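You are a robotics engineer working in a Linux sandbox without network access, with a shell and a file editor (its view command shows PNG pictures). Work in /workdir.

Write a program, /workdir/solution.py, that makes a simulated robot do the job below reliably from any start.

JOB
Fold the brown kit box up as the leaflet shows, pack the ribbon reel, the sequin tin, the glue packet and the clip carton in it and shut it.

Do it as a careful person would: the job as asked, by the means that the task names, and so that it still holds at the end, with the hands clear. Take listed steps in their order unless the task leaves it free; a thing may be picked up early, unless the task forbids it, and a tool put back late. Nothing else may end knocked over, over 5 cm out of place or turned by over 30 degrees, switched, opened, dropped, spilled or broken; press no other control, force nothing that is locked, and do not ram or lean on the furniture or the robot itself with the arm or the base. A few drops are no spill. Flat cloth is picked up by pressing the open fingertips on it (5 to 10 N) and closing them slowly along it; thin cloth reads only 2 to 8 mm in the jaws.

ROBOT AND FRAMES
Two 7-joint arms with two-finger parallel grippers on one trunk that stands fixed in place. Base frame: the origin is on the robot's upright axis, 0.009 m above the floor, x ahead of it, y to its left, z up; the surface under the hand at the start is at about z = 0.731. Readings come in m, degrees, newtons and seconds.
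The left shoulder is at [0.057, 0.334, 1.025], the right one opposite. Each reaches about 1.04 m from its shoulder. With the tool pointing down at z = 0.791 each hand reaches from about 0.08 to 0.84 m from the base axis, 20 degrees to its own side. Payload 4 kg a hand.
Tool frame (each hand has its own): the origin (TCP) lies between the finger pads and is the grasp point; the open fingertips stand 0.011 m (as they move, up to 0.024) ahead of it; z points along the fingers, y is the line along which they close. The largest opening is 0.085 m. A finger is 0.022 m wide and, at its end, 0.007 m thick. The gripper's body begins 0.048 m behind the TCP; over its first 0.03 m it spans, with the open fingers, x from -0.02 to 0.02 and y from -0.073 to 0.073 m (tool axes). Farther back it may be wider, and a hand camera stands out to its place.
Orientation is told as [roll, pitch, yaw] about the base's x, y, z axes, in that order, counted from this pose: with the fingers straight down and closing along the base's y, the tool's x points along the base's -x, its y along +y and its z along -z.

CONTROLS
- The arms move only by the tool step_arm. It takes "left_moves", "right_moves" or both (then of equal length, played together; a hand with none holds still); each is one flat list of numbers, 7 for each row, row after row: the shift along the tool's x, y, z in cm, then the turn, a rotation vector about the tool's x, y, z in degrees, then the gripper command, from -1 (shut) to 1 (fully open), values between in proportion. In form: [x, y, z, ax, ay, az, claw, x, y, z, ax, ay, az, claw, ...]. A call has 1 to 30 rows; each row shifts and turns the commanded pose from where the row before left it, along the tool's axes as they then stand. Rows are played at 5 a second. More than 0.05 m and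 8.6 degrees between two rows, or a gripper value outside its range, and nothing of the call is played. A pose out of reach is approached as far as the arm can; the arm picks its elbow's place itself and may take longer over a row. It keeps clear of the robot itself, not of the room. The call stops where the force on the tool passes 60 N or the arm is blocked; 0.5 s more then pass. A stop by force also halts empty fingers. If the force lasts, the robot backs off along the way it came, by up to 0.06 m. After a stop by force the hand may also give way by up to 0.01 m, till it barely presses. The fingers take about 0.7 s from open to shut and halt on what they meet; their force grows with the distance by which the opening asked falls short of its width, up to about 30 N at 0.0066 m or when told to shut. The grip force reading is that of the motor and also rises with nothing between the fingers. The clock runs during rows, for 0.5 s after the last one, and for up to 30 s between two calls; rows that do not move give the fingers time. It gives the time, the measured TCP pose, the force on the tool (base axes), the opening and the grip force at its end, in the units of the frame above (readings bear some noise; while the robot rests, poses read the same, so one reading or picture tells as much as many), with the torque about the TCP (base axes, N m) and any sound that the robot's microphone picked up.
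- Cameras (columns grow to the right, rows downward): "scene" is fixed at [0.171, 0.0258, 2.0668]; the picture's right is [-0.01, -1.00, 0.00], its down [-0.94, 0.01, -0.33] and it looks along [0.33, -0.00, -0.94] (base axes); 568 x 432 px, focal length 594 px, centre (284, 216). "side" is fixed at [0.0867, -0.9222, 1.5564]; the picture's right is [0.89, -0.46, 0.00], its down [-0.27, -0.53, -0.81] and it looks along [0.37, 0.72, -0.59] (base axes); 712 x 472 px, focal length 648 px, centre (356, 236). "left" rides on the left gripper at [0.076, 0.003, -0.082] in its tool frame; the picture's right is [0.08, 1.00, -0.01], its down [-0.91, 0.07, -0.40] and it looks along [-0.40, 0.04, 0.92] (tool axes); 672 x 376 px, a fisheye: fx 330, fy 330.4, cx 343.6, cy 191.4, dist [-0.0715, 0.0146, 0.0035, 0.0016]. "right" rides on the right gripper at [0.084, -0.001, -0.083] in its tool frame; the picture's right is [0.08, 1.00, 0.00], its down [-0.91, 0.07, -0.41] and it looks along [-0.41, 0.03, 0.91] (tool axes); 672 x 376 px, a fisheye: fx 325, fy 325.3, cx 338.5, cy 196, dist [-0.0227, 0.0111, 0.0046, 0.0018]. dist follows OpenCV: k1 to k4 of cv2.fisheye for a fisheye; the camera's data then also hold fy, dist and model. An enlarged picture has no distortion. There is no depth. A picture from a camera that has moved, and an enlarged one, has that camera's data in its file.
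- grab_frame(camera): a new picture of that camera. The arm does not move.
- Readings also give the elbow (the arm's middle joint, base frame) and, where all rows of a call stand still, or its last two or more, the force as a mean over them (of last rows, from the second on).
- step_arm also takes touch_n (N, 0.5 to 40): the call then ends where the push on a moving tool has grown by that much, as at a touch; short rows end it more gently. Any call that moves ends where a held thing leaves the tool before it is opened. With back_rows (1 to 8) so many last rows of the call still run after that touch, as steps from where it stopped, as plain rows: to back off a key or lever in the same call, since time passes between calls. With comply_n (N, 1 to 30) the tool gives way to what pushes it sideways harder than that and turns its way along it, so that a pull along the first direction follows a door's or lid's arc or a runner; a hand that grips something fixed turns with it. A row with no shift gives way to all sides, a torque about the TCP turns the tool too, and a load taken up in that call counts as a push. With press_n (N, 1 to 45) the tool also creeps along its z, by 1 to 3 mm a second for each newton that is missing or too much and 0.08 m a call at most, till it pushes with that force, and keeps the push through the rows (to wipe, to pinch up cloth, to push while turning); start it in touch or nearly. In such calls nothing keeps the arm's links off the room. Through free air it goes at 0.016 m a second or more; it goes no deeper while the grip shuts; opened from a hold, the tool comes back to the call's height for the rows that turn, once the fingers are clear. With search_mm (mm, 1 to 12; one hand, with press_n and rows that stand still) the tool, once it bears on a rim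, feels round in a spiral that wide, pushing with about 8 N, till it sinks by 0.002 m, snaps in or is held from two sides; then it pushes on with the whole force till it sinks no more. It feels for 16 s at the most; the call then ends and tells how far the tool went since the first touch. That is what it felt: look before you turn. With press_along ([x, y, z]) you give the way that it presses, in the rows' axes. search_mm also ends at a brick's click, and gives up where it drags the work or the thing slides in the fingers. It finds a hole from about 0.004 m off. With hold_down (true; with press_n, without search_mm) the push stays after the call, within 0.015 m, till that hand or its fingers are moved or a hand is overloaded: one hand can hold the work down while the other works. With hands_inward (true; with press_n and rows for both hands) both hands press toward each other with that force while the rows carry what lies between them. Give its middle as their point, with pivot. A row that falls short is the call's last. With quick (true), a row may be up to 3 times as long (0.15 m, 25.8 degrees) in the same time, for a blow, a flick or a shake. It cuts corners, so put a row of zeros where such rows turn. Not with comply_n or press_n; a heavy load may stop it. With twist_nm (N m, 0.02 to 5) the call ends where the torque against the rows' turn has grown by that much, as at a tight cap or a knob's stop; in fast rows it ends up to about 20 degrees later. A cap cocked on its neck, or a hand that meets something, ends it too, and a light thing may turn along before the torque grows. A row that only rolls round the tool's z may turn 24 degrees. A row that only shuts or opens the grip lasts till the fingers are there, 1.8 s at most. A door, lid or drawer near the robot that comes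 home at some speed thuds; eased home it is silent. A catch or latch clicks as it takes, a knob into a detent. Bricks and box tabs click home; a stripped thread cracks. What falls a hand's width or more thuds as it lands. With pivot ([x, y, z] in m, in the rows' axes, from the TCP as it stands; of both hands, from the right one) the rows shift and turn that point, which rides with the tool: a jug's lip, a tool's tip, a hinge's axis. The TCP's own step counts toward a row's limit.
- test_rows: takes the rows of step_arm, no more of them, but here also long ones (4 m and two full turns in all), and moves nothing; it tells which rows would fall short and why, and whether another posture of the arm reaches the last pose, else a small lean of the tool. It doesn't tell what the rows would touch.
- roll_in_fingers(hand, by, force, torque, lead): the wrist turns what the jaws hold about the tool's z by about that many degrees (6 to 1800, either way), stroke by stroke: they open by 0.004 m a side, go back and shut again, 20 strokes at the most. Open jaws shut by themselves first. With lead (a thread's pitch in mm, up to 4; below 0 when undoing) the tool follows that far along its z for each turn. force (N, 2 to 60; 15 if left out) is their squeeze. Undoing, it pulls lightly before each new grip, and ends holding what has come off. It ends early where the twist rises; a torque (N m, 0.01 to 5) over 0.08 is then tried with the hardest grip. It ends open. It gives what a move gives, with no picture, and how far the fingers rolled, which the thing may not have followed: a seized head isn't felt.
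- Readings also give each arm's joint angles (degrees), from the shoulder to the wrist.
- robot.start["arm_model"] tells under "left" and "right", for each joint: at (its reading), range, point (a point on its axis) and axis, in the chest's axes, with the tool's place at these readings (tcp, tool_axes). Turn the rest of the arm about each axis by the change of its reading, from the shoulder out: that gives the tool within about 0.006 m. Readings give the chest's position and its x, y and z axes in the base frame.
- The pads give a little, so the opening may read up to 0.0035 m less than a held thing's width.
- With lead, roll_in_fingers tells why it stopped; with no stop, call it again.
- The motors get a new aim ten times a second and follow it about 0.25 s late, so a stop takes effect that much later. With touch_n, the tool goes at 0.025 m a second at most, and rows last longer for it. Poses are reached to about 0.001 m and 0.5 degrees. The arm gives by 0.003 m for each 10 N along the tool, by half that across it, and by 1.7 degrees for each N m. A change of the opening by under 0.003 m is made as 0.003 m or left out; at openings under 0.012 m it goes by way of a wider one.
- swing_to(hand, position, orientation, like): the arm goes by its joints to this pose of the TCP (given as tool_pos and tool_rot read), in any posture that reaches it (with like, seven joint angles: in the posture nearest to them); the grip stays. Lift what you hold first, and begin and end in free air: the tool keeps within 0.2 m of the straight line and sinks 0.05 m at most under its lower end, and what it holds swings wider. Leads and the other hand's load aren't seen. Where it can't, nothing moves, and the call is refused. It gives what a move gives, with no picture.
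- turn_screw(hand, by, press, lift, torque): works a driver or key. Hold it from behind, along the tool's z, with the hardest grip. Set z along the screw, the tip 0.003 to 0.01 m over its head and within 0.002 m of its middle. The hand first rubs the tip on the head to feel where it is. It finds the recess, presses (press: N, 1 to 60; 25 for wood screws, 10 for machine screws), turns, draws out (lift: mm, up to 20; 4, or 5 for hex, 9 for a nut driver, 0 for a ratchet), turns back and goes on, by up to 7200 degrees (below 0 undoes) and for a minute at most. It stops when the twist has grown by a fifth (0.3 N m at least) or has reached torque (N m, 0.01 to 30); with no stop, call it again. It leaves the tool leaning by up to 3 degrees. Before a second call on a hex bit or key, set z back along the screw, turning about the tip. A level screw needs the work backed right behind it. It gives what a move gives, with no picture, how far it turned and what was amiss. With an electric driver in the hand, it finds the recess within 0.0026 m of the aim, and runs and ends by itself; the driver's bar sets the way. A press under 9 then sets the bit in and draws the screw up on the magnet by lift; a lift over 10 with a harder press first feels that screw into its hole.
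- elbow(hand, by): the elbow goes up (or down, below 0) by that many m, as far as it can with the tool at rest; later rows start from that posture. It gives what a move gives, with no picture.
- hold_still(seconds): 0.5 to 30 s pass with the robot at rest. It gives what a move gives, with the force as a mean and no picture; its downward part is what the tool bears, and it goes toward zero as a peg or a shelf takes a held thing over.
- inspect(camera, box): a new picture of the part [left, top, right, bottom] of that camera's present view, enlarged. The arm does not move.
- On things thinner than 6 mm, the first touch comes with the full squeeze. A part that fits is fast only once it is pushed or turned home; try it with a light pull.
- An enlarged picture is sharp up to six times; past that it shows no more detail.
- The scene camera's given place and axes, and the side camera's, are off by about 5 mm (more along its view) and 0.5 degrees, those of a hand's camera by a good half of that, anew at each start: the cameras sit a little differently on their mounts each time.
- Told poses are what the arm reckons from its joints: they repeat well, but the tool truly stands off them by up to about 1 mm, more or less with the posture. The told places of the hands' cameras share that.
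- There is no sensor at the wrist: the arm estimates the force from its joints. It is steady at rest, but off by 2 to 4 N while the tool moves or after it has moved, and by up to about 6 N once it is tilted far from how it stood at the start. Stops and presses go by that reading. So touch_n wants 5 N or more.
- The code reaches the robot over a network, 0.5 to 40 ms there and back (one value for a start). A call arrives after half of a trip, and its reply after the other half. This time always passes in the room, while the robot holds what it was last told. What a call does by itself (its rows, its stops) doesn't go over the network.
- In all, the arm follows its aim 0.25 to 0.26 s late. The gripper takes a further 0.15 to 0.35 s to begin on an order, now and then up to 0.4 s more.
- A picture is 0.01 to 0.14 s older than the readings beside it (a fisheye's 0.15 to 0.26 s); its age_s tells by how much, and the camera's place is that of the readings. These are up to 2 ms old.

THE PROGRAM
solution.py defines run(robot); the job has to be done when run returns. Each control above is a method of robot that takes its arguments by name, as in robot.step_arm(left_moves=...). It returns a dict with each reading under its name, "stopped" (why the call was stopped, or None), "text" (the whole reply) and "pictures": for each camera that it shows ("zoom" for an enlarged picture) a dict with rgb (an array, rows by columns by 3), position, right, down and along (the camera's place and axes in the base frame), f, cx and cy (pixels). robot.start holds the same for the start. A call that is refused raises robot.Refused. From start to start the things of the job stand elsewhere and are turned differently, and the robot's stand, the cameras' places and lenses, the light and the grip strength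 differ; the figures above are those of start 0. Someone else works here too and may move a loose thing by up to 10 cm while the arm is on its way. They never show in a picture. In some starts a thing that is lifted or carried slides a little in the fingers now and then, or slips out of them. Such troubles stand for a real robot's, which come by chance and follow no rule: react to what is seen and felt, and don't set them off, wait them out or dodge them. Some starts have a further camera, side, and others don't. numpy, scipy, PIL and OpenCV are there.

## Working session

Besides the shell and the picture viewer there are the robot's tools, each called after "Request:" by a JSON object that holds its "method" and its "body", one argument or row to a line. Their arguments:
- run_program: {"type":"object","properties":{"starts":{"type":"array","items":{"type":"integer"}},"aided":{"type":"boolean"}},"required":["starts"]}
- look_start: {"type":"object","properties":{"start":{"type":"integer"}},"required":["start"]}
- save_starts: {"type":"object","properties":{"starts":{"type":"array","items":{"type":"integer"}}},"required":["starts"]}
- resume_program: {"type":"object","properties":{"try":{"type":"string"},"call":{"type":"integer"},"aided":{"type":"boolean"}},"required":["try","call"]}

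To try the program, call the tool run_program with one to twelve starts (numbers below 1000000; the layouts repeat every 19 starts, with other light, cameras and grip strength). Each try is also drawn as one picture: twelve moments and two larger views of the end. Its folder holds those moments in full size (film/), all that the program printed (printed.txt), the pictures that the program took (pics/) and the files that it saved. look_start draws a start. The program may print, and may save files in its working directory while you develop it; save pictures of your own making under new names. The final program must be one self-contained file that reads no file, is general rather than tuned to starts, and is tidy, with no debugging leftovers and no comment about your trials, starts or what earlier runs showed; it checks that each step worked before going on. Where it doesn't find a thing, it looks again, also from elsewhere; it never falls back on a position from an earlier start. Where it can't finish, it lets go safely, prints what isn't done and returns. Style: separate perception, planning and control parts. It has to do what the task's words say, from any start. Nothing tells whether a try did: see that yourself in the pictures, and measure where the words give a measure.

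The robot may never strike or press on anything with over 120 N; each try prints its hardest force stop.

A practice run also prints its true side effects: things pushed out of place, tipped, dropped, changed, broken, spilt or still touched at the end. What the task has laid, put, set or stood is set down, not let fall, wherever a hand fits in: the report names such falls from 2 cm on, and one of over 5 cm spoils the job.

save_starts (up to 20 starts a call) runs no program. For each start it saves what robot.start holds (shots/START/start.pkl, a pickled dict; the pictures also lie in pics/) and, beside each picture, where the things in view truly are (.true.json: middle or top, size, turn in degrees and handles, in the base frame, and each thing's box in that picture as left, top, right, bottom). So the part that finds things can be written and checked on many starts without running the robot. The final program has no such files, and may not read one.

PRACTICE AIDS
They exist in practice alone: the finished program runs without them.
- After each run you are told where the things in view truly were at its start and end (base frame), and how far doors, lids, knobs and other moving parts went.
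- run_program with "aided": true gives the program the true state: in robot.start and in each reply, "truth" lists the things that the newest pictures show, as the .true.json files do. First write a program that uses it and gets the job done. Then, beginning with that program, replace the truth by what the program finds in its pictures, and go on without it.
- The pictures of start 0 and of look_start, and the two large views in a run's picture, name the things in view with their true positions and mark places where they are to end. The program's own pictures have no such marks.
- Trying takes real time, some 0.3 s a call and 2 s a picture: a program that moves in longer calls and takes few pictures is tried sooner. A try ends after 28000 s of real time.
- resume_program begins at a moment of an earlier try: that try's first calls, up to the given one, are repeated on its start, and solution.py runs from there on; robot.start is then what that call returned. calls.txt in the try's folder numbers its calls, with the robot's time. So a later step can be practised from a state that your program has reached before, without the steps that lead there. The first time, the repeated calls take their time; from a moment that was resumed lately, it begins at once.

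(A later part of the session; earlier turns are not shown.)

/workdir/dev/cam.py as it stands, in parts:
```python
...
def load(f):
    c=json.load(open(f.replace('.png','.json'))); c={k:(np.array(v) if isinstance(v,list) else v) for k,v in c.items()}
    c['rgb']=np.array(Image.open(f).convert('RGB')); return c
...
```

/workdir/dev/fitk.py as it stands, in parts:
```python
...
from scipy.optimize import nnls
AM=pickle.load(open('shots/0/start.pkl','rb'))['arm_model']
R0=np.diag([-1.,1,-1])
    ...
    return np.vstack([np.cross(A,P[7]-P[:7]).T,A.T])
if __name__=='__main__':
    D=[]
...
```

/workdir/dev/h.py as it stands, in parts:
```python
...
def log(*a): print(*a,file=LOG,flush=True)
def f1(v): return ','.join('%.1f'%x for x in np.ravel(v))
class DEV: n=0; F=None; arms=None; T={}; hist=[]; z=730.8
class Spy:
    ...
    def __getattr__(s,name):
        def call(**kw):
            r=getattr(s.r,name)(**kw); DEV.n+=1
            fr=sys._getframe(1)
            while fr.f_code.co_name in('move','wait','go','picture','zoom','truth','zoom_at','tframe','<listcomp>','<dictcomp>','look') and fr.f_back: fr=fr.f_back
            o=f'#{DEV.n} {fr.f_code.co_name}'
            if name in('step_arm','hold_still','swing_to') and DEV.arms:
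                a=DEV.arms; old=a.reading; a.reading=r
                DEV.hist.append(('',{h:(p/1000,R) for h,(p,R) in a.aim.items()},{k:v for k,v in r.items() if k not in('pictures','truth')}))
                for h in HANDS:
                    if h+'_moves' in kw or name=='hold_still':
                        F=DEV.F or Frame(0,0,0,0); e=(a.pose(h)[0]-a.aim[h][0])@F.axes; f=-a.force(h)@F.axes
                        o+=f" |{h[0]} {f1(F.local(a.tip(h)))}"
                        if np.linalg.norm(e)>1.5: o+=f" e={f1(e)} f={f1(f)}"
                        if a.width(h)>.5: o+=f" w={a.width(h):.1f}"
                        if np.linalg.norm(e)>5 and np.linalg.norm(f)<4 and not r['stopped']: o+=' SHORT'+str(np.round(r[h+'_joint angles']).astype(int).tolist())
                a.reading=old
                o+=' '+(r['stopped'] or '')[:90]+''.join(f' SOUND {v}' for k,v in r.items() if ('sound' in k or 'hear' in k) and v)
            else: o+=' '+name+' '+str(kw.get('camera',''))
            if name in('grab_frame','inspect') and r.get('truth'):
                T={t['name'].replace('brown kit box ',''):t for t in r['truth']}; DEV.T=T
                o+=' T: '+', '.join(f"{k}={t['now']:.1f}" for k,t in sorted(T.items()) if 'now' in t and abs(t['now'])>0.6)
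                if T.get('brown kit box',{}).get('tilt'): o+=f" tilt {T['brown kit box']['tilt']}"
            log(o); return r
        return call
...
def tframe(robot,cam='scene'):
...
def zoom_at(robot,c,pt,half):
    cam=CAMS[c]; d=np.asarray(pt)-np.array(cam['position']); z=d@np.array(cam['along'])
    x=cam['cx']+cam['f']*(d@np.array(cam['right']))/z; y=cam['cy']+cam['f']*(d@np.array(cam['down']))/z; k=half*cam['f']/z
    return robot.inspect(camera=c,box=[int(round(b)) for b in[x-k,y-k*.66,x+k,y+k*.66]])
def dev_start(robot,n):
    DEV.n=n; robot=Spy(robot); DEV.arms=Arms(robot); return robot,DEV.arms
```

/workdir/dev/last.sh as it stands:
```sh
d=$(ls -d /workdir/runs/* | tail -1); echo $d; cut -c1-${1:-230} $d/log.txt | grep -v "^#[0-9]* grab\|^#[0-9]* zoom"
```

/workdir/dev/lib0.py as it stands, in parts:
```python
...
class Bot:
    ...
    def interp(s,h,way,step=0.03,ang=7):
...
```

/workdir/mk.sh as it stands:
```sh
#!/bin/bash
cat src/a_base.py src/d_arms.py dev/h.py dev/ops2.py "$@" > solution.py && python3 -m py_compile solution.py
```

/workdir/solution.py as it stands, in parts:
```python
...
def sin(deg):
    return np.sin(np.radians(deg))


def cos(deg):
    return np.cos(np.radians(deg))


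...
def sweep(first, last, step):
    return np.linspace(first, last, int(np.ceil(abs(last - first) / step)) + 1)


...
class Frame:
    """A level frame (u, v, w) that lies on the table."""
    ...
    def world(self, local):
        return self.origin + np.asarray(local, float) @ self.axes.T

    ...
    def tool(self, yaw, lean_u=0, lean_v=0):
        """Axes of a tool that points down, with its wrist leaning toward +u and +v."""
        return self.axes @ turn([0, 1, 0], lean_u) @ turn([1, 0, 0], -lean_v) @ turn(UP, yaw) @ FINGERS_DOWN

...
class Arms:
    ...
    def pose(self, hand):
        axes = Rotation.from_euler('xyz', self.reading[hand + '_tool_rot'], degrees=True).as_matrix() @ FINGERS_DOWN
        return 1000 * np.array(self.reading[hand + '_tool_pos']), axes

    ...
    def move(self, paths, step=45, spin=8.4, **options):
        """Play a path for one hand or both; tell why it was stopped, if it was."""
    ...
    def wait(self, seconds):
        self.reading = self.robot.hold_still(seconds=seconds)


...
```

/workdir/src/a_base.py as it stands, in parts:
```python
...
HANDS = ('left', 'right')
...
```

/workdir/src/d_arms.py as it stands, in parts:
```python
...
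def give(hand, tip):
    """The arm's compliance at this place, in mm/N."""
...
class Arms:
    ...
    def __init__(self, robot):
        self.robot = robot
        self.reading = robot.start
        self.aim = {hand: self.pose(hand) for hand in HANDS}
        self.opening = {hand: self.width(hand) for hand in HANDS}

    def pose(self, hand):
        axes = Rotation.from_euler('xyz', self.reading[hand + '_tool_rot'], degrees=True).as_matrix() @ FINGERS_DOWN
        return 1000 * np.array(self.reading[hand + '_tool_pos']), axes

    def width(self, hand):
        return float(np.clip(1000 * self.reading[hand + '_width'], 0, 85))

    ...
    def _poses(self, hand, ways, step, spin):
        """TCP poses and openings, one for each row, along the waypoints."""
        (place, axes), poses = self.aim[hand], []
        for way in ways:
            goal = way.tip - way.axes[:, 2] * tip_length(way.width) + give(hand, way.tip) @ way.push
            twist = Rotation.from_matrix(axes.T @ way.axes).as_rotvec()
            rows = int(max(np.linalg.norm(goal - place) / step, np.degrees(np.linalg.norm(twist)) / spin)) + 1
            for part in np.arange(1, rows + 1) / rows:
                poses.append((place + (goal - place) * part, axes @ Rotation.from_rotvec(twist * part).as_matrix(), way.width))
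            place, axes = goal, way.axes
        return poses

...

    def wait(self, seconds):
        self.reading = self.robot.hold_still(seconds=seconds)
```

View /workdir/pics/a.png

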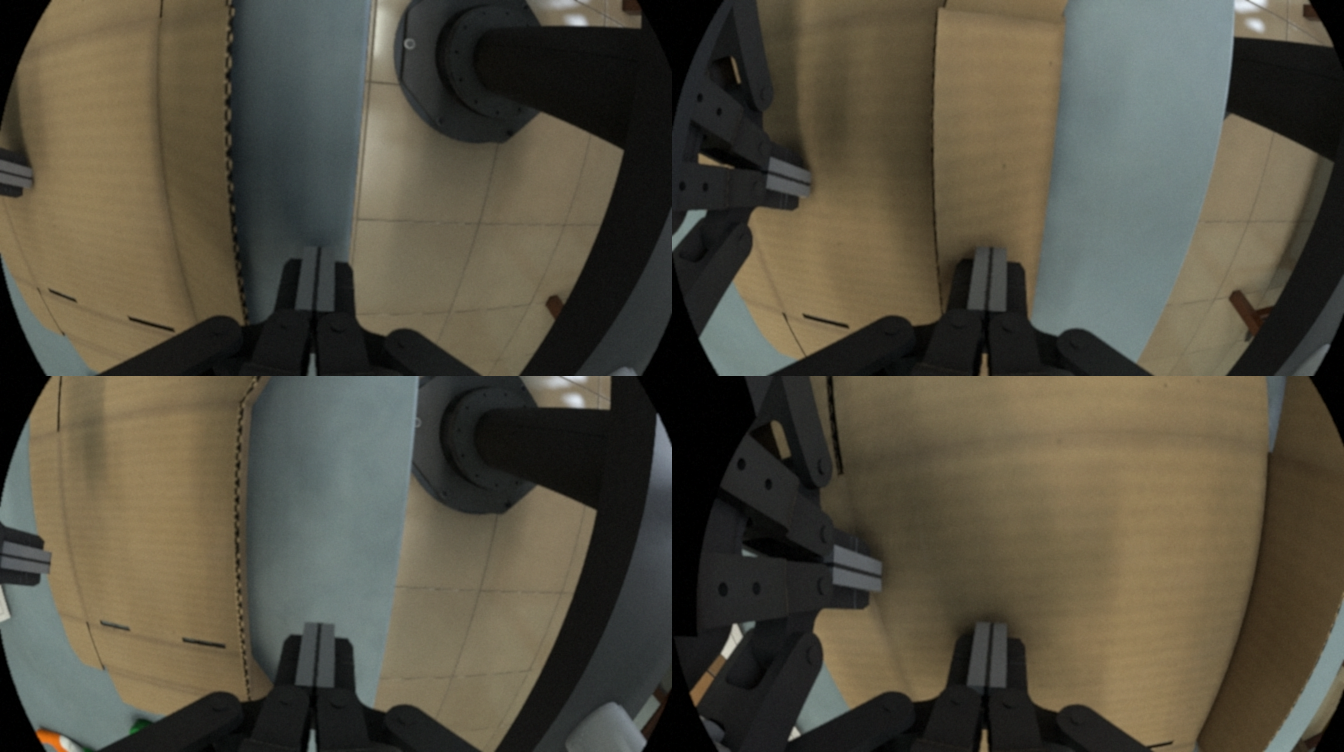

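```bash
cd /workdir
cat > dev/mock.py <<'E'
"""kinematic stand-in: checks hand-hand clearance, reach and row limits of solution.py"""
import numpy as np,pickle,sys,os,importlib.util,glob
from scipy.spatial.transform import Rotation as Rot
R0=np.diag([-1.,1,-1]); SH={'left':np.array([57,334,1025.]),'right':np.array([57,-334,1025.])}
def prims(w):
    t=-32.94+np.sqrt(57.15**2-(w/2-4.9)**2); k=63+w/8.5
    return [('finger','b',(-11,11,-w/2-13,w/2+13,t-38,t)),('link1','b',(-18,18,-(w/2+k+15)/2+6,(w/2+k+15)/2-6,-36,t-38)),('link2','b',(-20,20,-k,k,-80,-36)),('base','c',(42,-145,-70)),('cam','b',(40,104,-22,22,-115,-66)),('wrist','c',(47,-355,-145))]
def pts(w):
    o=[]
    for n,k,a in prims(w):
        if k=='b': o+=[np.stack(np.meshgrid(*[np.linspace(a[2*i],a[2*i+1],int((a[2*i+1]-a[2*i])/14)+2) for i in range(3)]),-1).reshape(-1,3)]
        else: t,z=np.meshgrid(np.linspace(0,6.28,20),np.arange(a[1],a[2]+1,15)); o+=[np.c_[a[0]*np.cos(t.ravel()),a[0]*np.sin(t.ravel()),z.ravel()]]
    return np.vstack(o),np.concatenate([[p[0]]*len(x) for p,x in zip(prims(w),o)])
def clear(a,b):
    P,names=pts(a[2]); P=(P@a[1].T+a[0]-b[0])@b[1]; best=(1e9,)
    for n,k,g in prims(b[2]):
        if k=='b': g=np.reshape(g,(3,2)); q=np.abs(P-g.mean(1))-(g[:,1]-g[:,0])/2
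        else: q=np.c_[np.hypot(P[:,0],P[:,1])-g[0],np.abs(P[:,2]-(g[1]+g[2])/2)-(g[2]-g[1])/2]
        d=np.linalg.norm(np.maximum(q,0),axis=1)+np.minimum(q.max(1),0); i=d.argmin(); best=min(best,(round(d[i],1),str(names[i]),n))
    return best
class Mock:
    class Refused(Exception): pass
    def __init__(s,start):
        s.start=start; s.n=0; s.t=0
        s.s={h:[np.array(start[h+'_tool_pos'])*1000,Rot.from_euler('xyz',start[h+'_tool_rot'],degrees=True).as_matrix()@R0,start[h+'_width']*1000] for h in SH}
    def reply(s):
        r=dict(s.start); r['stopped']=None; r['truth']=[]; s.n+=1
        for h,(p,R,w) in s.s.items():
            r[h+'_tool_pos']=p/1000; r[h+'_tool_rot']=Rot.from_matrix(R@R0).as_euler('xyz',degrees=True); r[h+'_width']=w/1000
        return r
    def step_arm(s,**kw):
        rows={h:np.reshape(kw[h+'_moves'],(-1,7)) for h in SH if h+'_moves' in kw}; worst=(1e9,); reach=0
        n=len(next(iter(rows.values()))); s.t+=n*.2+.5
        for i in range(n):
            old={h:list(v) for h,v in s.s.items()}
            for f in(.5,1):
                for h,r in rows.items():
                    r=r[i]; assert np.linalg.norm(r[:3])<=5 and np.linalg.norm(r[3:6])<=8.6 and abs(r[6])<=1,r
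                    p,R,w=old[h]; s.s[h]=[p+R@r[:3]*10*f,R@Rot.from_rotvec(r[3:6]*f,degrees=True).as_matrix(),(r[6]+1)*42.5]
                    reach=max(reach,np.linalg.norm(s.s[h][0]-309.5*s.s[h][1][:,2]-SH[h]))
                worst=min(worst,clear(s.s['left'],s.s['right'])+(i,))
        if worst[0]<LIM or reach>730:
            fr=sys._getframe(1)
            while fr.f_code.co_name in('call','move'): fr=fr.f_back
            print(f'call {s.n+1} {fr.f_code.co_name}:{fr.f_lineno} clearance',*worst,'reach %.0f'%reach)
        return s.reply()
    def hold_still(s,seconds): s.t+=seconds; return s.reply()
    def grab_frame(s,camera): return s.reply()
    def inspect(s,camera,box): return s.reply()
LIM=10
if __name__=='__main__':
    start=pickle.load(open('shots/0/start.pkl','rb'))
    if len(sys.argv)>1:
        start.update([h for h in pickle.load(open(glob.glob(f'runs/{sys.argv[1]}_*/hist.pkl')[0],'rb')) if h[0]<=int(sys.argv[2])][-1][2])
    sp=importlib.util.spec_from_file_location('sol',os.path.abspath('solution.py')); os.makedirs('/tmp/m',exist_ok=True); os.chdir('/tmp/m')
    m=importlib.util.module_from_spec(sp); sp.loader.exec_module(m); r=Mock(start); m.run(r); print('mock ok: calls',r.n,'time %.0f'%r.t)
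E
python3 - <<'E'
s=open('dev/h.py').read()
s=s.replace("DEV.hist.append(('',","DEV.hist.append((DEV.n,").replace("                a.reading=old\n","                a.reading=old; pickle.dump(DEV.hist,open('hist.pkl','wb'))\n")
s=s.replace("            log(o); return r","            log(o)\n            if DEV.strict and r.get('stopped') and 'touch_n' not in kw: raise SystemError('stopped')\n            return r").replace("class DEV: n=0;","class DEV: strict=True; n=0;")
open('dev/h.py','w').write(s)
E
cat > dev/ops2.py <<'E'
class Holder:
    def __init__(s,A,F,h,spot,R,force=28): s.A,s.F,s.h,s.spot,s.R,s.force=A,F,h,spot,R,force
    def way(s,side=(0,0)): return s.F.way((*s.spot,3),s.R,0,(*side,-s.force))
    def up(s,z=80): return s.F.way((*s.spot,z),s.R)
    def down(s): return [s.up(),s.up(10),s.up(3),s.F.way((*s.spot,3),s.R,0,(0,0,-s.force/2)),s.way()]
    def off(s): return [s.F.way((*s.spot,3),s.R,0,(0,0,-s.force/2)),s.up(3),s.up(7),s.up()]
class Flap:
    def __init__(s,A,F,h,RR,H,n,L): s.A,s.F,s.h,s.RR,s.H,s.n,s.L=A,F,h,RR,np.array(H,float),np.array(n,float),L
    def pt(s,d,z,fn=0,fz=0): return s.F.way((*(s.H+s.n*d),z),s.RR,0,(*(s.n*fn),fz))
    def lift(s,hold,pre=17,top=80):
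        A,h,L,pt=s.A,s.h,s.L,s.pt; o=hold.h; E=-L-5
        hd=lambda f: hold.way(-s.n*f*pre/17)
        A.move({h:[pt(E-7,75),pt(E-7,8),pt(E-7,2)]})
        A.move({h:[pt(E-6,0,0,-4),pt(E,0,4,-6),pt(E,0,pre*.7,-7),pt(E,0,pre+2,-7)],o:[hd(0),hd(2),hd(8),hd(13)]})
        def lift(t,N=pre):
            T=np.interp(t,[0,15],[60/L,200/L])
            return pt(-L*cos(t)-1.5*sin(t)-5,1.5+L*sin(t)-1.5*cos(t),N*cos(t)+T*sin(t),T*cos(t)-N*sin(t))
        ts=sweep(0,top,8)
        A.move({h:[lift(t) for t in ts],o:[hd(13*cos(t)+2*sin(t)) for t in ts]})
        A.move({h:[lift(top,4),pt(-L*cos(top)-12,L+6),pt(-L-20,L+6),pt(-L-20,12)],o:[hd(0)]})
    def under(s,t,gap=0): return s.pt(-s.L*cos(t)-1.5*sin(t)-13-gap,max(s.L*sin(t)-14,4))
    def over(s,t):
        r=s.L-10; T=150/r; cs,cz=np.interp(t,[130,150],[13,5]),np.interp(t,[130,150],[6,0])
        return s.pt(-r*cos(t)-1.5*sin(t)-cs,r*sin(t)-1.5*cos(t)+1.5-cz,T*sin(t),T*cos(t))
    def press(s,top,dwell,first=35):
        A,h=s.A,s.h
        A.move({h:[s.under(t) for t in sweep(first,90,11)]+[s.over(t) for t in sweep(100,top,11)]})
        if dwell: A.wait(dwell)
        A.robot.grab_frame(camera=h)
        A.move({h:[s.over(t) for t in sweep(top,95,16)]+[s.under(75),s.under(50)]})
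        A.robot.grab_frame(camera=h)
    def away(s): return [s.pt(-s.L*.64-14,80)]
FOOT=np.array([(11,7),(7.5,13),(-7.5,13),(-11,7),(-11,-7),(-7.5,-13),(7.5,-13),(11,-7)])
def ear(A,F,h,RR,su,sv,top,dwell):
    H=np.array([81.5*su,82.5*sv]); a=np.array([0,sv]); b=np.array([-su,0])
    foot=FOOT@(F.axes.T@RR)[:2,:2].T
    def pt(e,z=15,gap=0,r=36):
        d=a*cos(e)+b*sin(e); n=-a*sin(e)+b*cos(e)
        return F.way((*(H+r*d-(1.5+gap+(foot@n).max())*n),z),RR)
    A.move({h:[pt(0,80,24),pt(0,15,24)]+[pt(e) for e in sweep(0,top,12)]})
    if dwell: A.wait(dwell)
    A.robot.grab_frame(camera=h)
    A.move({h:[pt(e) for e in sweep(top,60,18)]+[pt(60,80)]})
    A.robot.grab_frame(camera=h)
E
cat > dev/e4.py <<'E'
def run(robot):
    robot,A=dev_start(robot,6); F=DEV.F=Frame(540.5,100.9,730.8,-1.0)
    hold=Holder(A,F,'right',(0,-30),F.tool(-180,0,-30)); RL=F.tool(90)
    near=Flap(A,F,'left',RL,(-81.5,20),(1,0),47.3); far=Flap(A,F,'left',RL,(81.5,20),(-1,0),47.3)
    A.move({'left':[F.way((-140,100,80),RL)],'right':hold.down()})
    near.lift(hold); near.H[1]=35
    near.press(126,0); t=time.time(); near.press(126,15,60); near.press(126,30,60);near.press(126,30,60); log(time.time()-t)
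    tframe(robot,None)
    A.move({'left':near.away()+[F.way((-100,130,80),RL),F.way((120,130,80),RL)]})
    far.lift(hold); far.H[1]=35
    far.press(136,0); far.press(136,30,60); far.press(142,10,60)
    A.move({'left':far.away()+[F.way((120,130,80),RL)]})
    tframe(robot,None)
    ear(A,F,'left',RL,1,1,160,0)
    A.move({'left':[F.way((0,140,80),RL)]})
    ear(A,F,'left',RL,-1,1,145,15)
    zoom_at(robot,'side',F.world((0,0,20)),200); tframe(robot,None)
E
./mk.sh dev/e4.py; python3 dev/mock.py
```

```text
call 27 lift:227 clearance -11.6 cam cam 3 reach 661
call 28 lift:232 clearance -9.9 cam cam 0 reach 645
call 45 ear:253 clearance 7.3 cam link2 14 reach 628
call 47 ear:256 clearance 7.3 cam link2 2 reach 570
call 50 ear:253 clearance 1.5 cam link2 17 reach 490
call 53 ear:256 clearance 1.6 cam link2 1 reach 472
mock ok: calls 55 time 195
```

```bash
cd /workdir && sed -i 's/RL=F.tool(90)/RL=F.tool(270)/; s/A.move({.left.:\[F.way((-140,100,80),RL)\]/A.move({"left":[F.way((-70,100,100),F.tool(180)),F.way((-140,100,80),RL)]/; s/; near.H\[1\]=35//; s/; far.H\[1\]=35//' dev/e4.py; ./mk.sh dev/e4.py; python3 dev/mock.py
```

```text
mock ok: calls 56 time 197
```

Request:
{"method": "resume_program", "body": {
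  "try": "runs/017_start0",
  "call": 6,
  "aided": true
}}

```text
start 0: the program ran to its end; ended at 214 s after 55 calls; force stops 0; side effects: kit box is still touched; picture: runs/020_start0/film.png
truly, at the start (base frame, m): brown kit box middle [0.594, 0.102, 0.732], turned 177.0 degrees; ribbon reel middle [0.512, 0.345, 0.74], turned -66.0 degrees; brown kit box inside top [0.594, 0.1, 0.734], turned 177.0 degrees; sequin tin middle [0.617, 0.333, 0.74], turned -93.0 degrees; glue packet middle [0.485, -0.352, 0.74], turned -113.0 degrees; clip carton middle [0.649, -0.341, 0.739], turned -75.0 degrees; brown kit box lid flap middle [0.58, -0.215, 0.732], turned to 0.0 degrees (shut 90.0, open 0.0); brown kit box right lid wing middle [0.489, -0.113, 0.732], turned to 0.0 degrees (shut 90.0, open 0.0); brown kit box lid middle [0.585, -0.114, 0.732], turned to 0.0 degrees (shut 90.0, open 0.0); brown kit box right front ear middle [0.494, 0.219, 0.732], turned to -0.0 degrees (shut 90.0, open 0.0); brown kit box left lid wing middle [0.68, -0.121, 0.732], turned to 0.0 degrees (shut 90.0, open 0.0); brown kit box right back ear middle [0.484, -0.003, 0.732], turned to 0.0 degrees (shut 90.0, open 0.0); brown kit box inner wall middle [0.602, 0.267, 0.732], turned to 0.0 degrees (shut 90.0, open 0.0); brown kit box wall top middle [0.6, 0.24, 0.732], turned to -0.0 degrees (shut 90.0, open 0.0); brown kit box back wall middle [0.589, -0.009, 0.732], turned to -0.0 degrees (shut 90.0, open 0.0); brown kit box front wall middle [0.599, 0.213, 0.732], turned to -0.0 degrees (shut 90.0, open 0.0)
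truly, at the end (base frame, m): brown kit box middle [0.539, 0.101, 0.732], turned 180.0 degrees; ribbon reel middle [0.512, 0.345, 0.74], turned -66.0 degrees; brown kit box inside top [0.539, 0.1, 0.734], turned 180.0 degrees; sequin tin middle [0.617, 0.333, 0.74], turned -93.0 degrees; glue packet middle [0.485, -0.352, 0.74], turned -113.0 degrees; clip carton middle [0.649, -0.341, 0.739], turned -75.0 degrees; brown kit box back wall middle [0.538, -0.01, 0.732], turned to 0.0 degrees (shut 90.0, open 0.0); brown kit box left side middle [0.626, 0.101, 0.756], turned to 75.7 degrees (shut 90.0, open 0.0); brown kit box right front ear middle [0.434, 0.214, 0.739], turned to -0.1 degrees (shut 90.0, open 0.0); brown kit box left back ear middle [0.626, -0.009, 0.755], turned to -0.4 degrees (shut 90.0, open 0.0); brown kit box right side middle [0.434, 0.101, 0.739], turned to 16.5 degrees (shut 90.0, open 0.0); brown kit box front wall middle [0.539, 0.212, 0.732], turned to 0.0 degrees (shut 90.0, open 0.0); brown kit box wall top middle [0.539, 0.239, 0.732], turned to -0.0 degrees (shut 90.0, open 0.0); brown kit box inner wall middle [0.539, 0.266, 0.732], turned to -0.0 degrees (shut 90.0, open 0.0); brown kit box right back ear middle [0.434, -0.009, 0.739], turned to 0.0 degrees (shut 90.0, open 0.0); brown kit box left front ear middle [0.598, 0.188, 0.763], turned to 82.0 degrees (shut 90.0, open 0.0)
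truly, parts that move: brown kit box lid flap turns from 90 (shut) to 0 (open) degrees: 0 at the start, 0 to 0 on the way, 0 at the end; brown kit box right lid wing turns from 90 (shut) to 0 (open) degrees: 0 at the start, 0 to 0 on the way, 0 at the end; brown kit box lid turns from 90 (shut) to 0 (open) degrees: 0 at the start, 0 to 0 on the way, -0 at the end; brown kit box right front ear turns from 90 (shut) to 0 (open) degrees: -0 at the start, -0.1 to -0 on the way, -0.1 at the end; brown kit box left lid wing turns from 90 (shut) to 0 (open) degrees: 0 at the start, 0 to 0 on the way, 0 at the end; brown kit box right back ear turns from 90 (shut) to 0 (open) degrees: 0 at the start, 0 to 0 on the way, 0 at the end; brown kit box inner wall turns from 90 (shut) to 0 (open) degrees: 0 at the start, 0 to 0 on the way, -0 at the end; brown kit box wall top turns from 90 (shut) to 0 (open) degrees: -0 at the start, -0 to -0 on the way, -0 at the end
```

```bash
cd /workdir; dev/last.sh | cut -c1-150
```

```text
/workdir/runs/020_start0
#7 run |l -140.5,99.7,81.5 e=-0.5,-0.4,1.5 f=-3.0,1.1,0.1 |r -0.1,-29.1,2.8 e=5.1,5.2,20.5 f=1.8,1.0,-31.0 
#8 lift |l -142.2,19.9,2.6 
#9 lift |l -133.3,21.3,0.1 e=-9.5,0.1,-2.0 f=11.2,1.6,-0.8 |r -0.1,-29.2,2.9 e=15.0,2.8,23.2 f=-7.6,-0.2,-30.9 
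#10 lift |l -96.2,22.9,44.0 |r -0.1,-29.1,2.8 e=8.3,4.4,21.4 f=-0.4,-1.0,-31.4 
#11 lift |l -149.8,20.1,13.0 |r -0.1,-29.0,2.8 e=5.1,5.3,20.5 f=2.6,-0.1,-31.1 
#12 press |l -72.7,21.2,26.2 
#13 press grab_frame left T: right side=16.5
#14 press |l -126.8,20.3,22.7 
#15 press grab_frame left T: right side=16.5
#16 press |l -73.1,21.2,26.1 
#17 press |l -73.2,21.2,26.4 |r 0.0,-28.9,2.8 e=5.2,5.4,20.5 f=2.4,-0.4,-31.0 
#18 press grab_frame left T: right side=16.5
#19 press |l -126.2,20.7,21.8 
#20 press grab_frame left T: right side=16.5
#21 press |l -72.6,21.6,25.3 e=-0.3,1.0,-1.1 f=-2.2,0.4,0.8 
#22 press |l -72.1,21.5,25.5 |r 0.1,-28.9,2.8 e=5.3,5.4,20.5 f=2.1,-1.7,-30.6 
#23 press grab_frame left T: right side=16.5
#24 press |l -126.0,21.0,22.1 
#25 press grab_frame left T: right side=16.5
#26 press |l -71.8,21.4,25.3 
#27 press |l -72.1,21.3,25.5 |r 0.1,-28.9,2.8 e=5.3,5.4,20.5 f=2.1,-1.8,-30.7 
#28 press grab_frame left T: right side=16.5
#29 press |l -125.9,20.6,21.8 
#30 press grab_frame left T: right side=16.5
111.8540313243866
   frame 540.7,101.4,-0.9 7
#31 run |l 119.8,132.1,78.6 e=0.0,2.5,-1.4 f=-0.7,0.9,0.9 
#32 lift |l 140.5,21.1,0.2 e=0.0,1.6,-1.8 f=-2.9,0.1,-1.9 
#33 lift |l 134.5,21.5,0.1 e=14.7,3.8,10.5 f=-21.2,-1.1,-8.7 |r -0.1,-29.1,3.0 e=-4.5,8.0,18.2 f=13.5,-1.4,-28.6 
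#34 lift |l 96.9,22.2,46.2 e=9.1,2.2,11.7 f=-11.2,0.1,-14.3 |r -0.5,-29.7,2.9 e=1.9,5.8,19.8 f=6.2,0.5,-30.3 
#35 lift |l 148.7,21.4,9.7 e=0.2,1.9,-2.3 f=-1.6,0.3,0.6 |r -0.5,-29.7,2.9 e=5.0,5.1,20.6 f=2.7,0.5,-31.2 
#36 press |l 66.9,20.9,22.5 e=3.2,1.4,0.8 f=-7.0,1.8,-2.0 
#37 press grab_frame left T: left side=134.3, right side=16.5
#38 press |l 125.5,21.9,19.9 e=-0.2,2.4,-2.3 f=-0.9,0.1,-0.6 
#39 press grab_frame left T: left side=68.4, right side=16.5
#40 press |l 67.0,21.4,21.9 e=3.3,1.8,0.2 f=-8.6,0.2,-1.7 
#41 press |l 66.0,21.5,21.8 e=2.4,2.0,0.1 f=-7.3,-0.1,-2.1 |r -0.9,-29.5,2.8 e=4.6,5.2,20.5 f=3.1,0.5,-31.3 
#42 press grab_frame left T: left back ear=-2.5, left front ear=-2.5, left side=135.6, right side=16.5
#43 press |l 125.3,21.9,20.4 e=-0.4,2.4,-1.8 f=0.8,0.3,0.4 
#44 press grab_frame left T: left back ear=-1.2, left front ear=-1.2, left side=80.7, right side=16.5
#45 press |l 64.2,22.0,22.4 e=5.3,2.4,1.8 f=-11.8,0.7,-2.2 
#46 press |l 63.1,21.8,21.9 e=4.2,2.2,1.3 f=-10.5,0.5,-2.2 |r -1.1,-29.3,2.8 e=4.4,5.3,20.5 f=3.4,0.4,-31.5 
#47 press grab_frame left T: left back ear=-7.9, left front ear=-8.0, left side=138.3, right side=16.5
#48 press |l 125.5,22.1,19.9 e=-0.2,2.6,-2.3 f=-1.0,0.7,0.5 
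#49 press grab_frame left T: left side=82.4, right side=16.5
#50 run |l 119.8,130.7,77.4 e=-0.1,1.1,-2.6 f=-1.1,0.8,0.2 
   frame 538.4,101.2,-0.2 7
#51 ear |l 56.4,56.1,13.2 e=-0.2,2.8,-1.8 f=-0.8,0.9,1.4 
#52 ear grab_frame left T: left front ear=154.1, left side=75.7, right side=16.5
#53 ear |l 61.2,114.4,78.9 e=0.0,2.2,-1.1 f=-2.7,1.0,1.2 
#54 ear grab_frame left T: left front ear=82.0, left side=75.7, right side=16.5
#55 run |l 4.2,141.1,78.3 e=0.3,1.2,-1.7 f=-1.3,-0.6,0.4 
#56 ear |l -44.6,64.2,13.5 e=-0.1,1.2,-1.5 f=-2.8,0.2,0.7 
#57 ear |l -44.5,64.3,14.0 e=-0.0,1.3,-1.0 f=-2.7,0.3,0.9 |r 1.1,-29.1,2.8 e=4.8,5.4,20.5 f=3.0,-0.8,-30.9 
#58 ear grab_frame left T: left front ear=82.0, left side=75.7, right side=16.5
#59 ear |l -54.7,115.1,79.5 e=-0.7,1.4,-0.5 f=-1.8,0.5,1.9 
#60 ear grab_frame left T: left front ear=82.0, left side=75.7, right side=16.5
#61 run inspect side T: left front ear=82.0, left side=75.7, right side=16.5
   frame 538.6,101.2,-0.2 6
```

```bash
cd /workdir && python3 - <<'E'
s=open('src/d_arms.py').read()
s=s.replace("""        self.opening = {hand: self.width(hand) for hand in HANDS}
""","""        self.opening = {hand: self.width(hand) for hand in HANDS}
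        self.sag = {hand: np.zeros(3) for hand in HANDS}
""")
s=s.replace("give(hand, way.tip) @ way.push\n","give(hand, way.tip) @ way.push - self.sag[hand]\n")
s=s.replace("""    def wait(self""","""    def trim(self, hand):
        \"\"\"Make up for how far a hand that hangs free stands off its aim.\"\"\"
        self.sag[hand] = np.clip(0.75 * (self.pose(hand)[0] - self.aim[hand][0]), -3, 3)

    def wait(self""")
open('src/d_arms.py','w').write(s)
s=open('dev/ops2.py').read()
s=s.replace("def lift(s,hold,pre=17,top=80):","def lift(s,hold,pre=17,top=80,bite=3,low=12):")
s=s.replace("pt(E-7,8),pt(E-7,2)]})","pt(E-7,10),pt(E-7,4)]}); A.trim(h)")
s=s.replace("pt(E,0,pre*.7,-7),pt(E,0,pre+2,-7)]","pt(E+bite/2,-1,pre*.7,-7),pt(E+bite,-1,pre+2,-7)]")
s=s.replace("return pt(-L*cos(t)-1.5*sin(t)-5,1.5+L*sin(t)-1.5*cos(t),","return pt(-(L-bite)*cos(t)-1.5*sin(t)-5,1.5+(L-bite)*sin(t)-1.5*cos(t),")
s=s.replace("pt(-L-20,L+6),pt(-L-20,12)]","pt(-L-20,L+6),pt(-L-20,low)]")
s=s.replace("def pt(e,z=15,","def pt(e,z=8,").replace("A.move({h:[pt(0,80,24),pt(0,15,24)]+[pt(e) for e in sweep(0,top,12)]})","A.move({h:[pt(0,80,28),pt(0,10,28)]}); A.trim(h); A.move({h:[pt(e) for e in sweep(0,top,12)]})")
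s+='''
def roll(A,F,R,look):
    h='left'; W=35
    def pt(s,z,w,fn=0,fz=0): return F.way((0,86.5-s,z),R,w,(0,-fn,fz))
    def under(t,w): return pt(-99*cos(t)-1.5*sin(t)-13-w/2,99*sin(t)-16,w)
    def over(p):
        r=33; cs,cz=np.interp(p,[40,60],[13,6]),np.interp(p,[40,60],[6,0])
        return pt(6.5*sin(p/2)+r*sin(p)-1.5*cos(p)-cs-W/2,49.5+6.5*cos(p/2)+r*cos(p)+1.5*sin(p)-cz,W,5*cos(p),-5*sin(p))
    A.move({h:[under(t,0) for t in sweep(25,60,8)]+[under(60,W)]*3}); look()
    A.move({h:[under(t,W) for t in sweep(60,95,8)]+[over(25)]}); look(1)
    A.move({h:[over(p) for p in sweep(30,60,10)]}); look()
    A.move({h:[over(p) for p in sweep(70,90,10)]}); look(1)
    A.move({h:[pt(14.5,z,W,0,-5) for z in (50,45,40)]}); look()
    A.move({h:[pt(14.5,z,W,0,-4) for z in (35,30,24)]}); look(1)
    A.move({h:[pt(w/2-2,24,w) for w in (29,29,23,23,17,17)]}); look()
    A.move({h:[pt(w/2-1.5,24,w) for w in (13,13)]}); look()
    A.move({h:[pt(3.25,24,7)]*2}); look(1)
    A.move({h:[pt(3.25,24,22)]*3}); look()
'''
open('dev/ops2.py','w').write(s)
E
cat > dev/e4.py <<'E'
def run(robot):
    robot,A=dev_start(robot,6); F=DEV.F=Frame(540.5,100.9,730.8,-1.0)
    hold=Holder(A,F,'right',(0,-30),F.tool(-180,0,-30)); RL=F.tool(270)
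    near=Flap(A,F,'left',RL,(-81.5,20),(1,0),47.3); far=Flap(A,F,'left',RL,(81.5,20),(-1,0),47.3)
    A.move({"left":[F.way((-70,100,100),F.tool(180)),F.way((-140,100,80),RL)],'right':hold.down()})
    near.lift(hold); near.press(134,5)
    A.move({'left':near.away()+[F.way((-100,130,80),RL),F.way((120,130,80),RL)]})
    far.lift(hold); far.press(134,5)
    A.move({'left':far.away()+[F.way((120,130,80),RL)]})
    F=tframe(robot,None)
    ear(A,F,'left',RL,1,1,160,0)
    A.move({'left':[F.way((0,140,80),RL)]})
    ear(A,F,'left',RL,-1,1,160,0)
    RL=F.tool(180)
    A.move({'left':[F.way((0,190,90),RL)]})
    zoom_at(robot,'side',F.world((0,60,20)),170); F=tframe(robot,None)
    Flap(A,F,'left',RL,(0,86.5),(0,-1),100.5).lift(hold,6,75,4,25)
    def look(z=0):
        robot.grab_frame(camera='left')
    look()
    roll(A,F,RL,look)
E
./mk.sh dev/e4.py; python3 dev/mock.py
```

```text
mock ok: calls 60 time 83
```

Request:
{"method": "resume_program", "body": {
  "try": "runs/017_start0",
  "call": 6,
  "aided": true
}}

```text
start 0: the program ran to its end; ended at 101 s after 59 calls; force stops 0; side effects: kit box is still touched; picture: runs/021_start0/film.png
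truly, at the start (base frame, m): brown kit box middle [0.594, 0.102, 0.732], turned 177.0 degrees; ribbon reel middle [0.512, 0.345, 0.74], turned -66.0 degrees; brown kit box inside top [0.594, 0.1, 0.734], turned 177.0 degrees; sequin tin middle [0.617, 0.333, 0.74], turned -93.0 degrees; glue packet middle [0.485, -0.352, 0.74], turned -113.0 degrees; clip carton middle [0.649, -0.341, 0.739], turned -75.0 degrees; brown kit box lid flap middle [0.58, -0.215, 0.732], turned to 0.0 degrees (shut 90.0, open 0.0); brown kit box right lid wing middle [0.489, -0.113, 0.732], turned to 0.0 degrees (shut 90.0, open 0.0); brown kit box lid middle [0.585, -0.114, 0.732], turned to 0.0 degrees (shut 90.0, open 0.0); brown kit box right front ear middle [0.494, 0.219, 0.732], turned to -0.0 degrees (shut 90.0, open 0.0); brown kit box left lid wing middle [0.68, -0.121, 0.732], turned to 0.0 degrees (shut 90.0, open 0.0); brown kit box right back ear middle [0.484, -0.003, 0.732], turned to 0.0 degrees (shut 90.0, open 0.0); brown kit box inner wall middle [0.602, 0.267, 0.732], turned to 0.0 degrees (shut 90.0, open 0.0); brown kit box wall top middle [0.6, 0.24, 0.732], turned to -0.0 degrees (shut 90.0, open 0.0); brown kit box back wall middle [0.589, -0.009, 0.732], turned to -0.0 degrees (shut 90.0, open 0.0); brown kit box front wall middle [0.599, 0.213, 0.732], turned to -0.0 degrees (shut 90.0, open 0.0)
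truly, at the end (base frame, m): brown kit box middle [0.54, 0.101, 0.732], turned 179.0 degrees; ribbon reel middle [0.512, 0.345, 0.74], turned -66.0 degrees; brown kit box inside top [0.54, 0.099, 0.734], turned 179.0 degrees; sequin tin middle [0.617, 0.333, 0.74], turned -93.0 degrees; glue packet middle [0.485, -0.352, 0.74], turned -113.0 degrees; clip carton middle [0.649, -0.341, 0.739], turned -75.0 degrees; brown kit box front wall middle [0.542, 0.212, 0.732], turned to 0.1 degrees (shut 90.0, open 0.0); brown kit box right front ear middle [0.482, 0.187, 0.763], turned to 84.7 degrees (shut 90.0, open 0.0); brown kit box left front ear middle [0.6, 0.187, 0.762], turned to 82.4 degrees (shut 90.0, open 0.0); brown kit box back wall middle [0.539, -0.01, 0.732], turned to 0.0 degrees (shut 90.0, open 0.0); brown kit box wall top middle [0.542, 0.239, 0.732], turned to 2.8 degrees (shut 90.0, open 0.0); brown kit box inner wall middle [0.542, 0.266, 0.733], turned to -1.6 degrees (shut 90.0, open 0.0); brown kit box left side middle [0.628, 0.1, 0.756], turned to 76.1 degrees (shut 90.0, open 0.0); brown kit box right side middle [0.453, 0.102, 0.755], turned to 75.1 degrees (shut 90.0, open 0.0); brown kit box left back ear middle [0.626, -0.01, 0.755], turned to 0.1 degrees (shut 90.0, open 0.0); brown kit box right back ear middle [0.451, -0.008, 0.755], turned to 0.0 degrees (shut 90.0, open 0.0)
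truly, parts that move: brown kit box lid flap turns from 90 (shut) to 0 (open) degrees: 0 at the start, 0 to 0 on the way, 0 at the end; brown kit box right lid wing turns from 90 (shut) to 0 (open) degrees: 0 at the start, 0 to 0 on the way, 0 at the end; brown kit box lid turns from 90 (shut) to 0 (open) degrees: 0 at the start, 0 to 0 on the way, -0 at the end; brown kit box right front ear turns from 90 (shut) to 0 (open) degrees: -0 at the start, -0 to 164.8 on the way, 84.7 at the end; brown kit box left lid wing turns from 90 (shut) to 0 (open) degrees: 0 at the start, 0 to 0 on the way, 0 at the end; brown kit box right back ear turns from 90 (shut) to 0 (open) degrees: 0 at the start, 0 to 0 on the way, 0 at the end; brown kit box inner wall turns from 90 (shut) to 0 (open) degrees: 0 at the start, -1.6 to 0 on the way, -1.6 at the end; brown kit box wall top turns from 90 (shut) to 0 (open) degrees: -0 at the start, -0 to 2.8 on the way, 2.8 at the end
```

```bash
cd /workdir; dev/last.sh | sed 's/ |r .*f=[^ ]*//; s/grab_frame //' | cut -c1-170
```

```text
/workdir/runs/021_start0
#7 run |l -140.8,99.7,80.7 
#8 lift |l -141.3,20.1,4.7 
#9 lift |l -132.8,21.4,-0.2 e=-12.2,0.3,-0.7 f=15.2,1.4,-4.0 
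#10 lift |l -99.0,21.8,45.2 e=-4.3,-0.4,5.1 f=7.6,-0.3,-12.7 
#11 lift |l -148.9,20.3,12.3 
#12 press |l -67.6,20.1,24.8 e=-0.9,-0.4,1.2 f=1.4,2.3,-3.5 
#13 press |l -67.4,20.2,24.7 
#14 press left T: right side=130.7
#15 press |l -125.6,19.5,21.9 
#16 press left T: right side=75.7
#17 run |l 120.0,131.0,78.4 
#18 lift |l 140.6,20.4,2.2 
#19 lift |l 133.5,21.7,0.3 e=16.1,3.7,10.6 f=-24.3,-0.0,-6.2 
#20 lift |l 96.9,21.7,46.0 e=9.0,1.3,13.5 f=-11.4,-0.6,-13.2 
#21 lift |l 150.4,21.1,13.9 e=1.3,1.3,0.9 f=-1.5,-0.3,-1.1 
#22 press |l 67.5,20.1,24.5 e=1.7,0.4,1.5 f=-6.8,0.2,-1.7 
#23 press |l 67.1,20.2,24.2 e=1.3,0.4,1.2 f=-6.3,-0.0,-1.5 
#24 press left T: left side=132.3, right side=75.6
#25 press |l 125.5,21.3,22.4 e=-0.7,1.5,-0.8 f=0.1,-0.4,1.0 
#26 press left T: left side=76.6, right side=75.6
#27 run |l 119.8,129.7,79.7 
   frame 539.1,100.8,-0.2 7
#28 ear |l 123.8,119.6,10.4 e=-0.5,1.3,-0.6 f=-2.6,0.7,0.9 
#29 ear |l 54.6,55.0,9.3 e=0.3,1.7,0.9 f=-0.2,-3.1,-3.3 
#30 ear left T: left front ear=160.6, left side=89.9, right side=75.6
#31 ear |l 57.2,112.8,78.3 e=-0.7,0.7,-2.1 f=-1.3,-0.0,1.1 
#32 ear left T: left front ear=82.4, left side=76.1, right side=75.6
#33 run |l -0.5,139.5,79.2 e=-0.8,0.4,-1.2 f=-2.3,1.3,0.9 
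#34 ear |l -124.7,118.3,11.0 
#35 ear |l -53.7,56.3,8.9 e=-0.4,2.5,1.3 f=-3.0,-4.1,-1.9 
#36 ear left T: left front ear=82.4, left side=76.1, right front ear=164.8, right side=91.1
#37 ear |l -57.2,113.0,80.2 
#38 ear left T: left front ear=82.4, left side=76.1, right front ear=84.7, right side=75.1
#39 run |l -0.5,190.2,89.2 
#40 run inspect side T: left front ear=82.4, left side=76.1, right front ear=84.7, right side=75.1
   frame 540.2,100.7,-0.7 6
#41 lift |l -0.4,199.3,3.2 
#42 lift |l -1.4,193.0,-0.1 e=-0.3,10.9,3.6 f=-0.6,-15.3,-8.3 
#43 lift |l -1.3,116.3,92.1 
#44 lift |l -0.9,207.9,24.7 e=-1.6,1.2,-0.6 f=-1.9,-0.0,-0.2 
#45 run left T: inner wall=-1.6, left front ear=82.4, left side=76.1, right front ear=84.7, right side=75.1, wall top=2.8
#46 roll |l -0.7,168.5,70.0 e=-1.4,1.0,-0.0 f=-1.8,1.9,-0.4 w=34.7 
#47 roll left T: inner wall=-1.6, left front ear=82.4, left side=76.1, right front ear=84.7, right side=75.1, wall top=2.8
#48 roll |l -1.1,100.5,78.9 e=-1.1,1.2,-1.1 f=-2.4,-1.1,0.2 w=34.7 
#49 roll left T: inner wall=-1.6, left front ear=82.4, left side=76.1, right front ear=84.7, right side=75.1, wall top=2.8
#50 roll |l -1.1,78.2,70.0 e=-0.6,1.2,-1.3 f=-2.4,-2.0,0.0 w=34.7 
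#51 roll left T: inner wall=-1.6, left front ear=82.4, left side=76.1, right front ear=84.7, right side=75.1, wall top=2.8
#52 roll |l -1.6,72.9,52.7 w=34.7 
#53 roll left T: inner wall=-1.6, left front ear=82.4, left side=76.1, right front ear=84.7, right side=75.1, wall top=2.8
#54 roll |l -1.9,73.0,37.1 e=-1.3,0.9,-0.7 f=-2.5,-0.5,-0.1 w=34.7 
#55 roll left T: inner wall=-1.6, left front ear=82.4, left side=76.1, right front ear=84.7, right side=75.1, wall top=2.8
#56 roll |l -1.0,72.9,22.8 w=34.7 
#57 roll left T: inner wall=-1.6, left front ear=82.4, left side=76.1, right front ear=84.7, right side=75.1, wall top=2.8
#58 roll |l -0.3,80.3,24.6 w=17.5 
#59 roll left T: inner wall=-1.6, left front ear=82.4, left side=76.1, right front ear=84.7, right side=75.1, wall top=2.8
#60 roll |l -0.5,81.4,24.8 w=13.7 
#61 roll left T: inner wall=-1.6, left front ear=82.4, left side=76.1, right front ear=84.7, right side=75.1, wall top=2.8
#62 roll |l -0.0,83.3,24.7 w=6.6 
#63 roll left T: inner wall=-1.6, left front ear=82.4, left side=76.1, right front ear=84.7, right side=75.1, wall top=2.8
#64 roll |l -0.4,83.3,24.3 w=21.8 
#65 roll left T: inner wall=-1.6, left front ear=82.4, left side=76.1, right front ear=84.7, right side=75.1, wall top=2.8
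```

```bash
cd /workdir && cat >> dev/h.py <<'E'
def dev_resume(robot,n,aim):
    robot,A=dev_start(robot,n)
    for h,(p,R) in aim.items(): A.aim[h]=(np.array(p)*1000,np.array(R))
    return robot,A
E
cat > mk.sh <<'E'
#!/bin/bash
# mk.sh file [run call]
cat src/a_base.py src/d_arms.py dev/h.py dev/ops2.py $1 > solution.py
if [ -n "$2" ]; then python3 - $2 $3 >> solution.py <<'P'
import pickle,glob,sys
n=int(sys.argv[2]); h=[h for h in pickle.load(open(glob.glob(f'runs/{sys.argv[1]}_*/hist.pkl')[0],'rb')) if h[0]<=n][-1]
print('RESUME=',(n,{k:(p.tolist(),R.tolist()) for k,(p,R) in h[1].items()}))
P
fi
python3 dev/mock.py $2 $3
E
cat > dev/e5.py <<'E'
def run(robot):
    robot,A=dev_resume(robot,*RESUME); F=DEV.F=Frame(540.2,100.7,730.8,-0.7)
    f=Flap(A,F,'left',F.tool(180),(0,86.5),(0,-1),100.5); pt=f.pt; L=100.5; h='left'; E=-L-6
    A.move({h:[pt(E-5,0,0,-3),pt(E,0,4,-4),pt(E+3,-.5,10,-5)]})
    for z in (0,2,5,9,14,20,27,35,44,54,64):
        Lc=L-3-z/7
        t=np.degrees(np.arcsin(z/Lc)); N=8; T=min(z/5,2)
        A.move({h:[pt(-Lc*cos(t)-6,z,N*cos(t)+T*sin(t),T*cos(t)-N*sin(t))]}); robot.grab_frame(camera='left')
E
./mk.sh dev/e5.py 021 41
```

```text
mock ok: calls 23 time 9
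```

Request:
{"method": "resume_program", "body": {
  "try": "runs/021_start0",
  "call": 41,
  "aided": true
}}

```text
start 0: the program ran to its end; ended at 88 s after 23 calls; force stops 0; side effects: kit box is still touched; picture: runs/022_start0/film.png
truly, at the start (base frame, m): brown kit box middle [0.594, 0.102, 0.732], turned 177.0 degrees; ribbon reel middle [0.512, 0.345, 0.74], turned -66.0 degrees; brown kit box inside top [0.594, 0.1, 0.734], turned 177.0 degrees; sequin tin middle [0.617, 0.333, 0.74], turned -93.0 degrees; glue packet middle [0.485, -0.352, 0.74], turned -113.0 degrees; clip carton middle [0.649, -0.341, 0.739], turned -75.0 degrees; brown kit box lid flap middle [0.58, -0.215, 0.732], turned to 0.0 degrees (shut 90.0, open 0.0); brown kit box right lid wing middle [0.489, -0.113, 0.732], turned to 0.0 degrees (shut 90.0, open 0.0); brown kit box lid middle [0.585, -0.114, 0.732], turned to 0.0 degrees (shut 90.0, open 0.0); brown kit box right front ear middle [0.494, 0.219, 0.732], turned to -0.0 degrees (shut 90.0, open 0.0); brown kit box left lid wing middle [0.68, -0.121, 0.732], turned to 0.0 degrees (shut 90.0, open 0.0); brown kit box right back ear middle [0.484, -0.003, 0.732], turned to 0.0 degrees (shut 90.0, open 0.0); brown kit box inner wall middle [0.602, 0.267, 0.732], turned to 0.0 degrees (shut 90.0, open 0.0); brown kit box wall top middle [0.6, 0.24, 0.732], turned to -0.0 degrees (shut 90.0, open 0.0); brown kit box back wall middle [0.589, -0.009, 0.732], turned to -0.0 degrees (shut 90.0, open 0.0); brown kit box front wall middle [0.599, 0.213, 0.732], turned to -0.0 degrees (shut 90.0, open 0.0)
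truly, at the end (base frame, m): brown kit box middle [0.54, 0.1, 0.732], turned 179.0 degrees; ribbon reel middle [0.512, 0.345, 0.74], turned -66.0 degrees; brown kit box inside top [0.54, 0.098, 0.734], turned 179.0 degrees; sequin tin middle [0.617, 0.333, 0.74], turned -93.0 degrees; glue packet middle [0.485, -0.352, 0.74], turned -113.0 degrees; clip carton middle [0.649, -0.341, 0.739], turned -75.0 degrees; brown kit box back wall middle [0.539, -0.011, 0.732], turned to 0.0 degrees (shut 90.0, open 0.0); brown kit box inner wall middle [0.542, 0.264, 0.74], turned to 0.7 degrees (shut 90.0, open 0.0); brown kit box wall top middle [0.542, 0.238, 0.733], turned to 13.1 degrees (shut 90.0, open 0.0); brown kit box front wall middle [0.542, 0.211, 0.732], turned to 0.5 degrees (shut 90.0, open 0.0); brown kit box left side middle [0.628, 0.099, 0.756], turned to 76.1 degrees (shut 90.0, open 0.0); brown kit box right side middle [0.453, 0.101, 0.755], turned to 75.1 degrees (shut 90.0, open 0.0); brown kit box right front ear middle [0.482, 0.187, 0.763], turned to 84.7 degrees (shut 90.0, open 0.0); brown kit box left front ear middle [0.601, 0.186, 0.762], turned to 82.4 degrees (shut 90.0, open 0.0); brown kit box left back ear middle [0.626, -0.011, 0.755], turned to 0.1 degrees (shut 90.0, open 0.0); brown kit box right back ear middle [0.451, -0.009, 0.755], turned to 0.0 degrees (shut 90.0, open 0.0)
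truly, parts that move: brown kit box lid flap turns from 90 (shut) to 0 (open) degrees: 0 at the start, 0 to 0 on the way, 0 at the end; brown kit box right lid wing turns from 90 (shut) to 0 (open) degrees: 0 at the start, 0 to 0 on the way, 0 at the end; brown kit box lid turns from 90 (shut) to 0 (open) degrees: 0 at the start, 0 to 0 on the way, -0 at the end; brown kit box right front ear turns from 90 (shut) to 0 (open) degrees: -0 at the start, -0 to 164.8 on the way, 84.7 at the end; brown kit box left lid wing turns from 90 (shut) to 0 (open) degrees: 0 at the start, 0 to 0 on the way, 0 at the end; brown kit box right back ear turns from 90 (shut) to 0 (open) degrees: 0 at the start, 0 to 0 on the way, 0 at the end; brown kit box inner wall turns from 90 (shut) to 0 (open) degrees: 0 at the start, 0 to 15.8 on the way, 0.7 at the end; brown kit box wall top turns from 90 (shut) to 0 (open) degrees: -0 at the start, -0 to 37.5 on the way, 13.1 at the end
```

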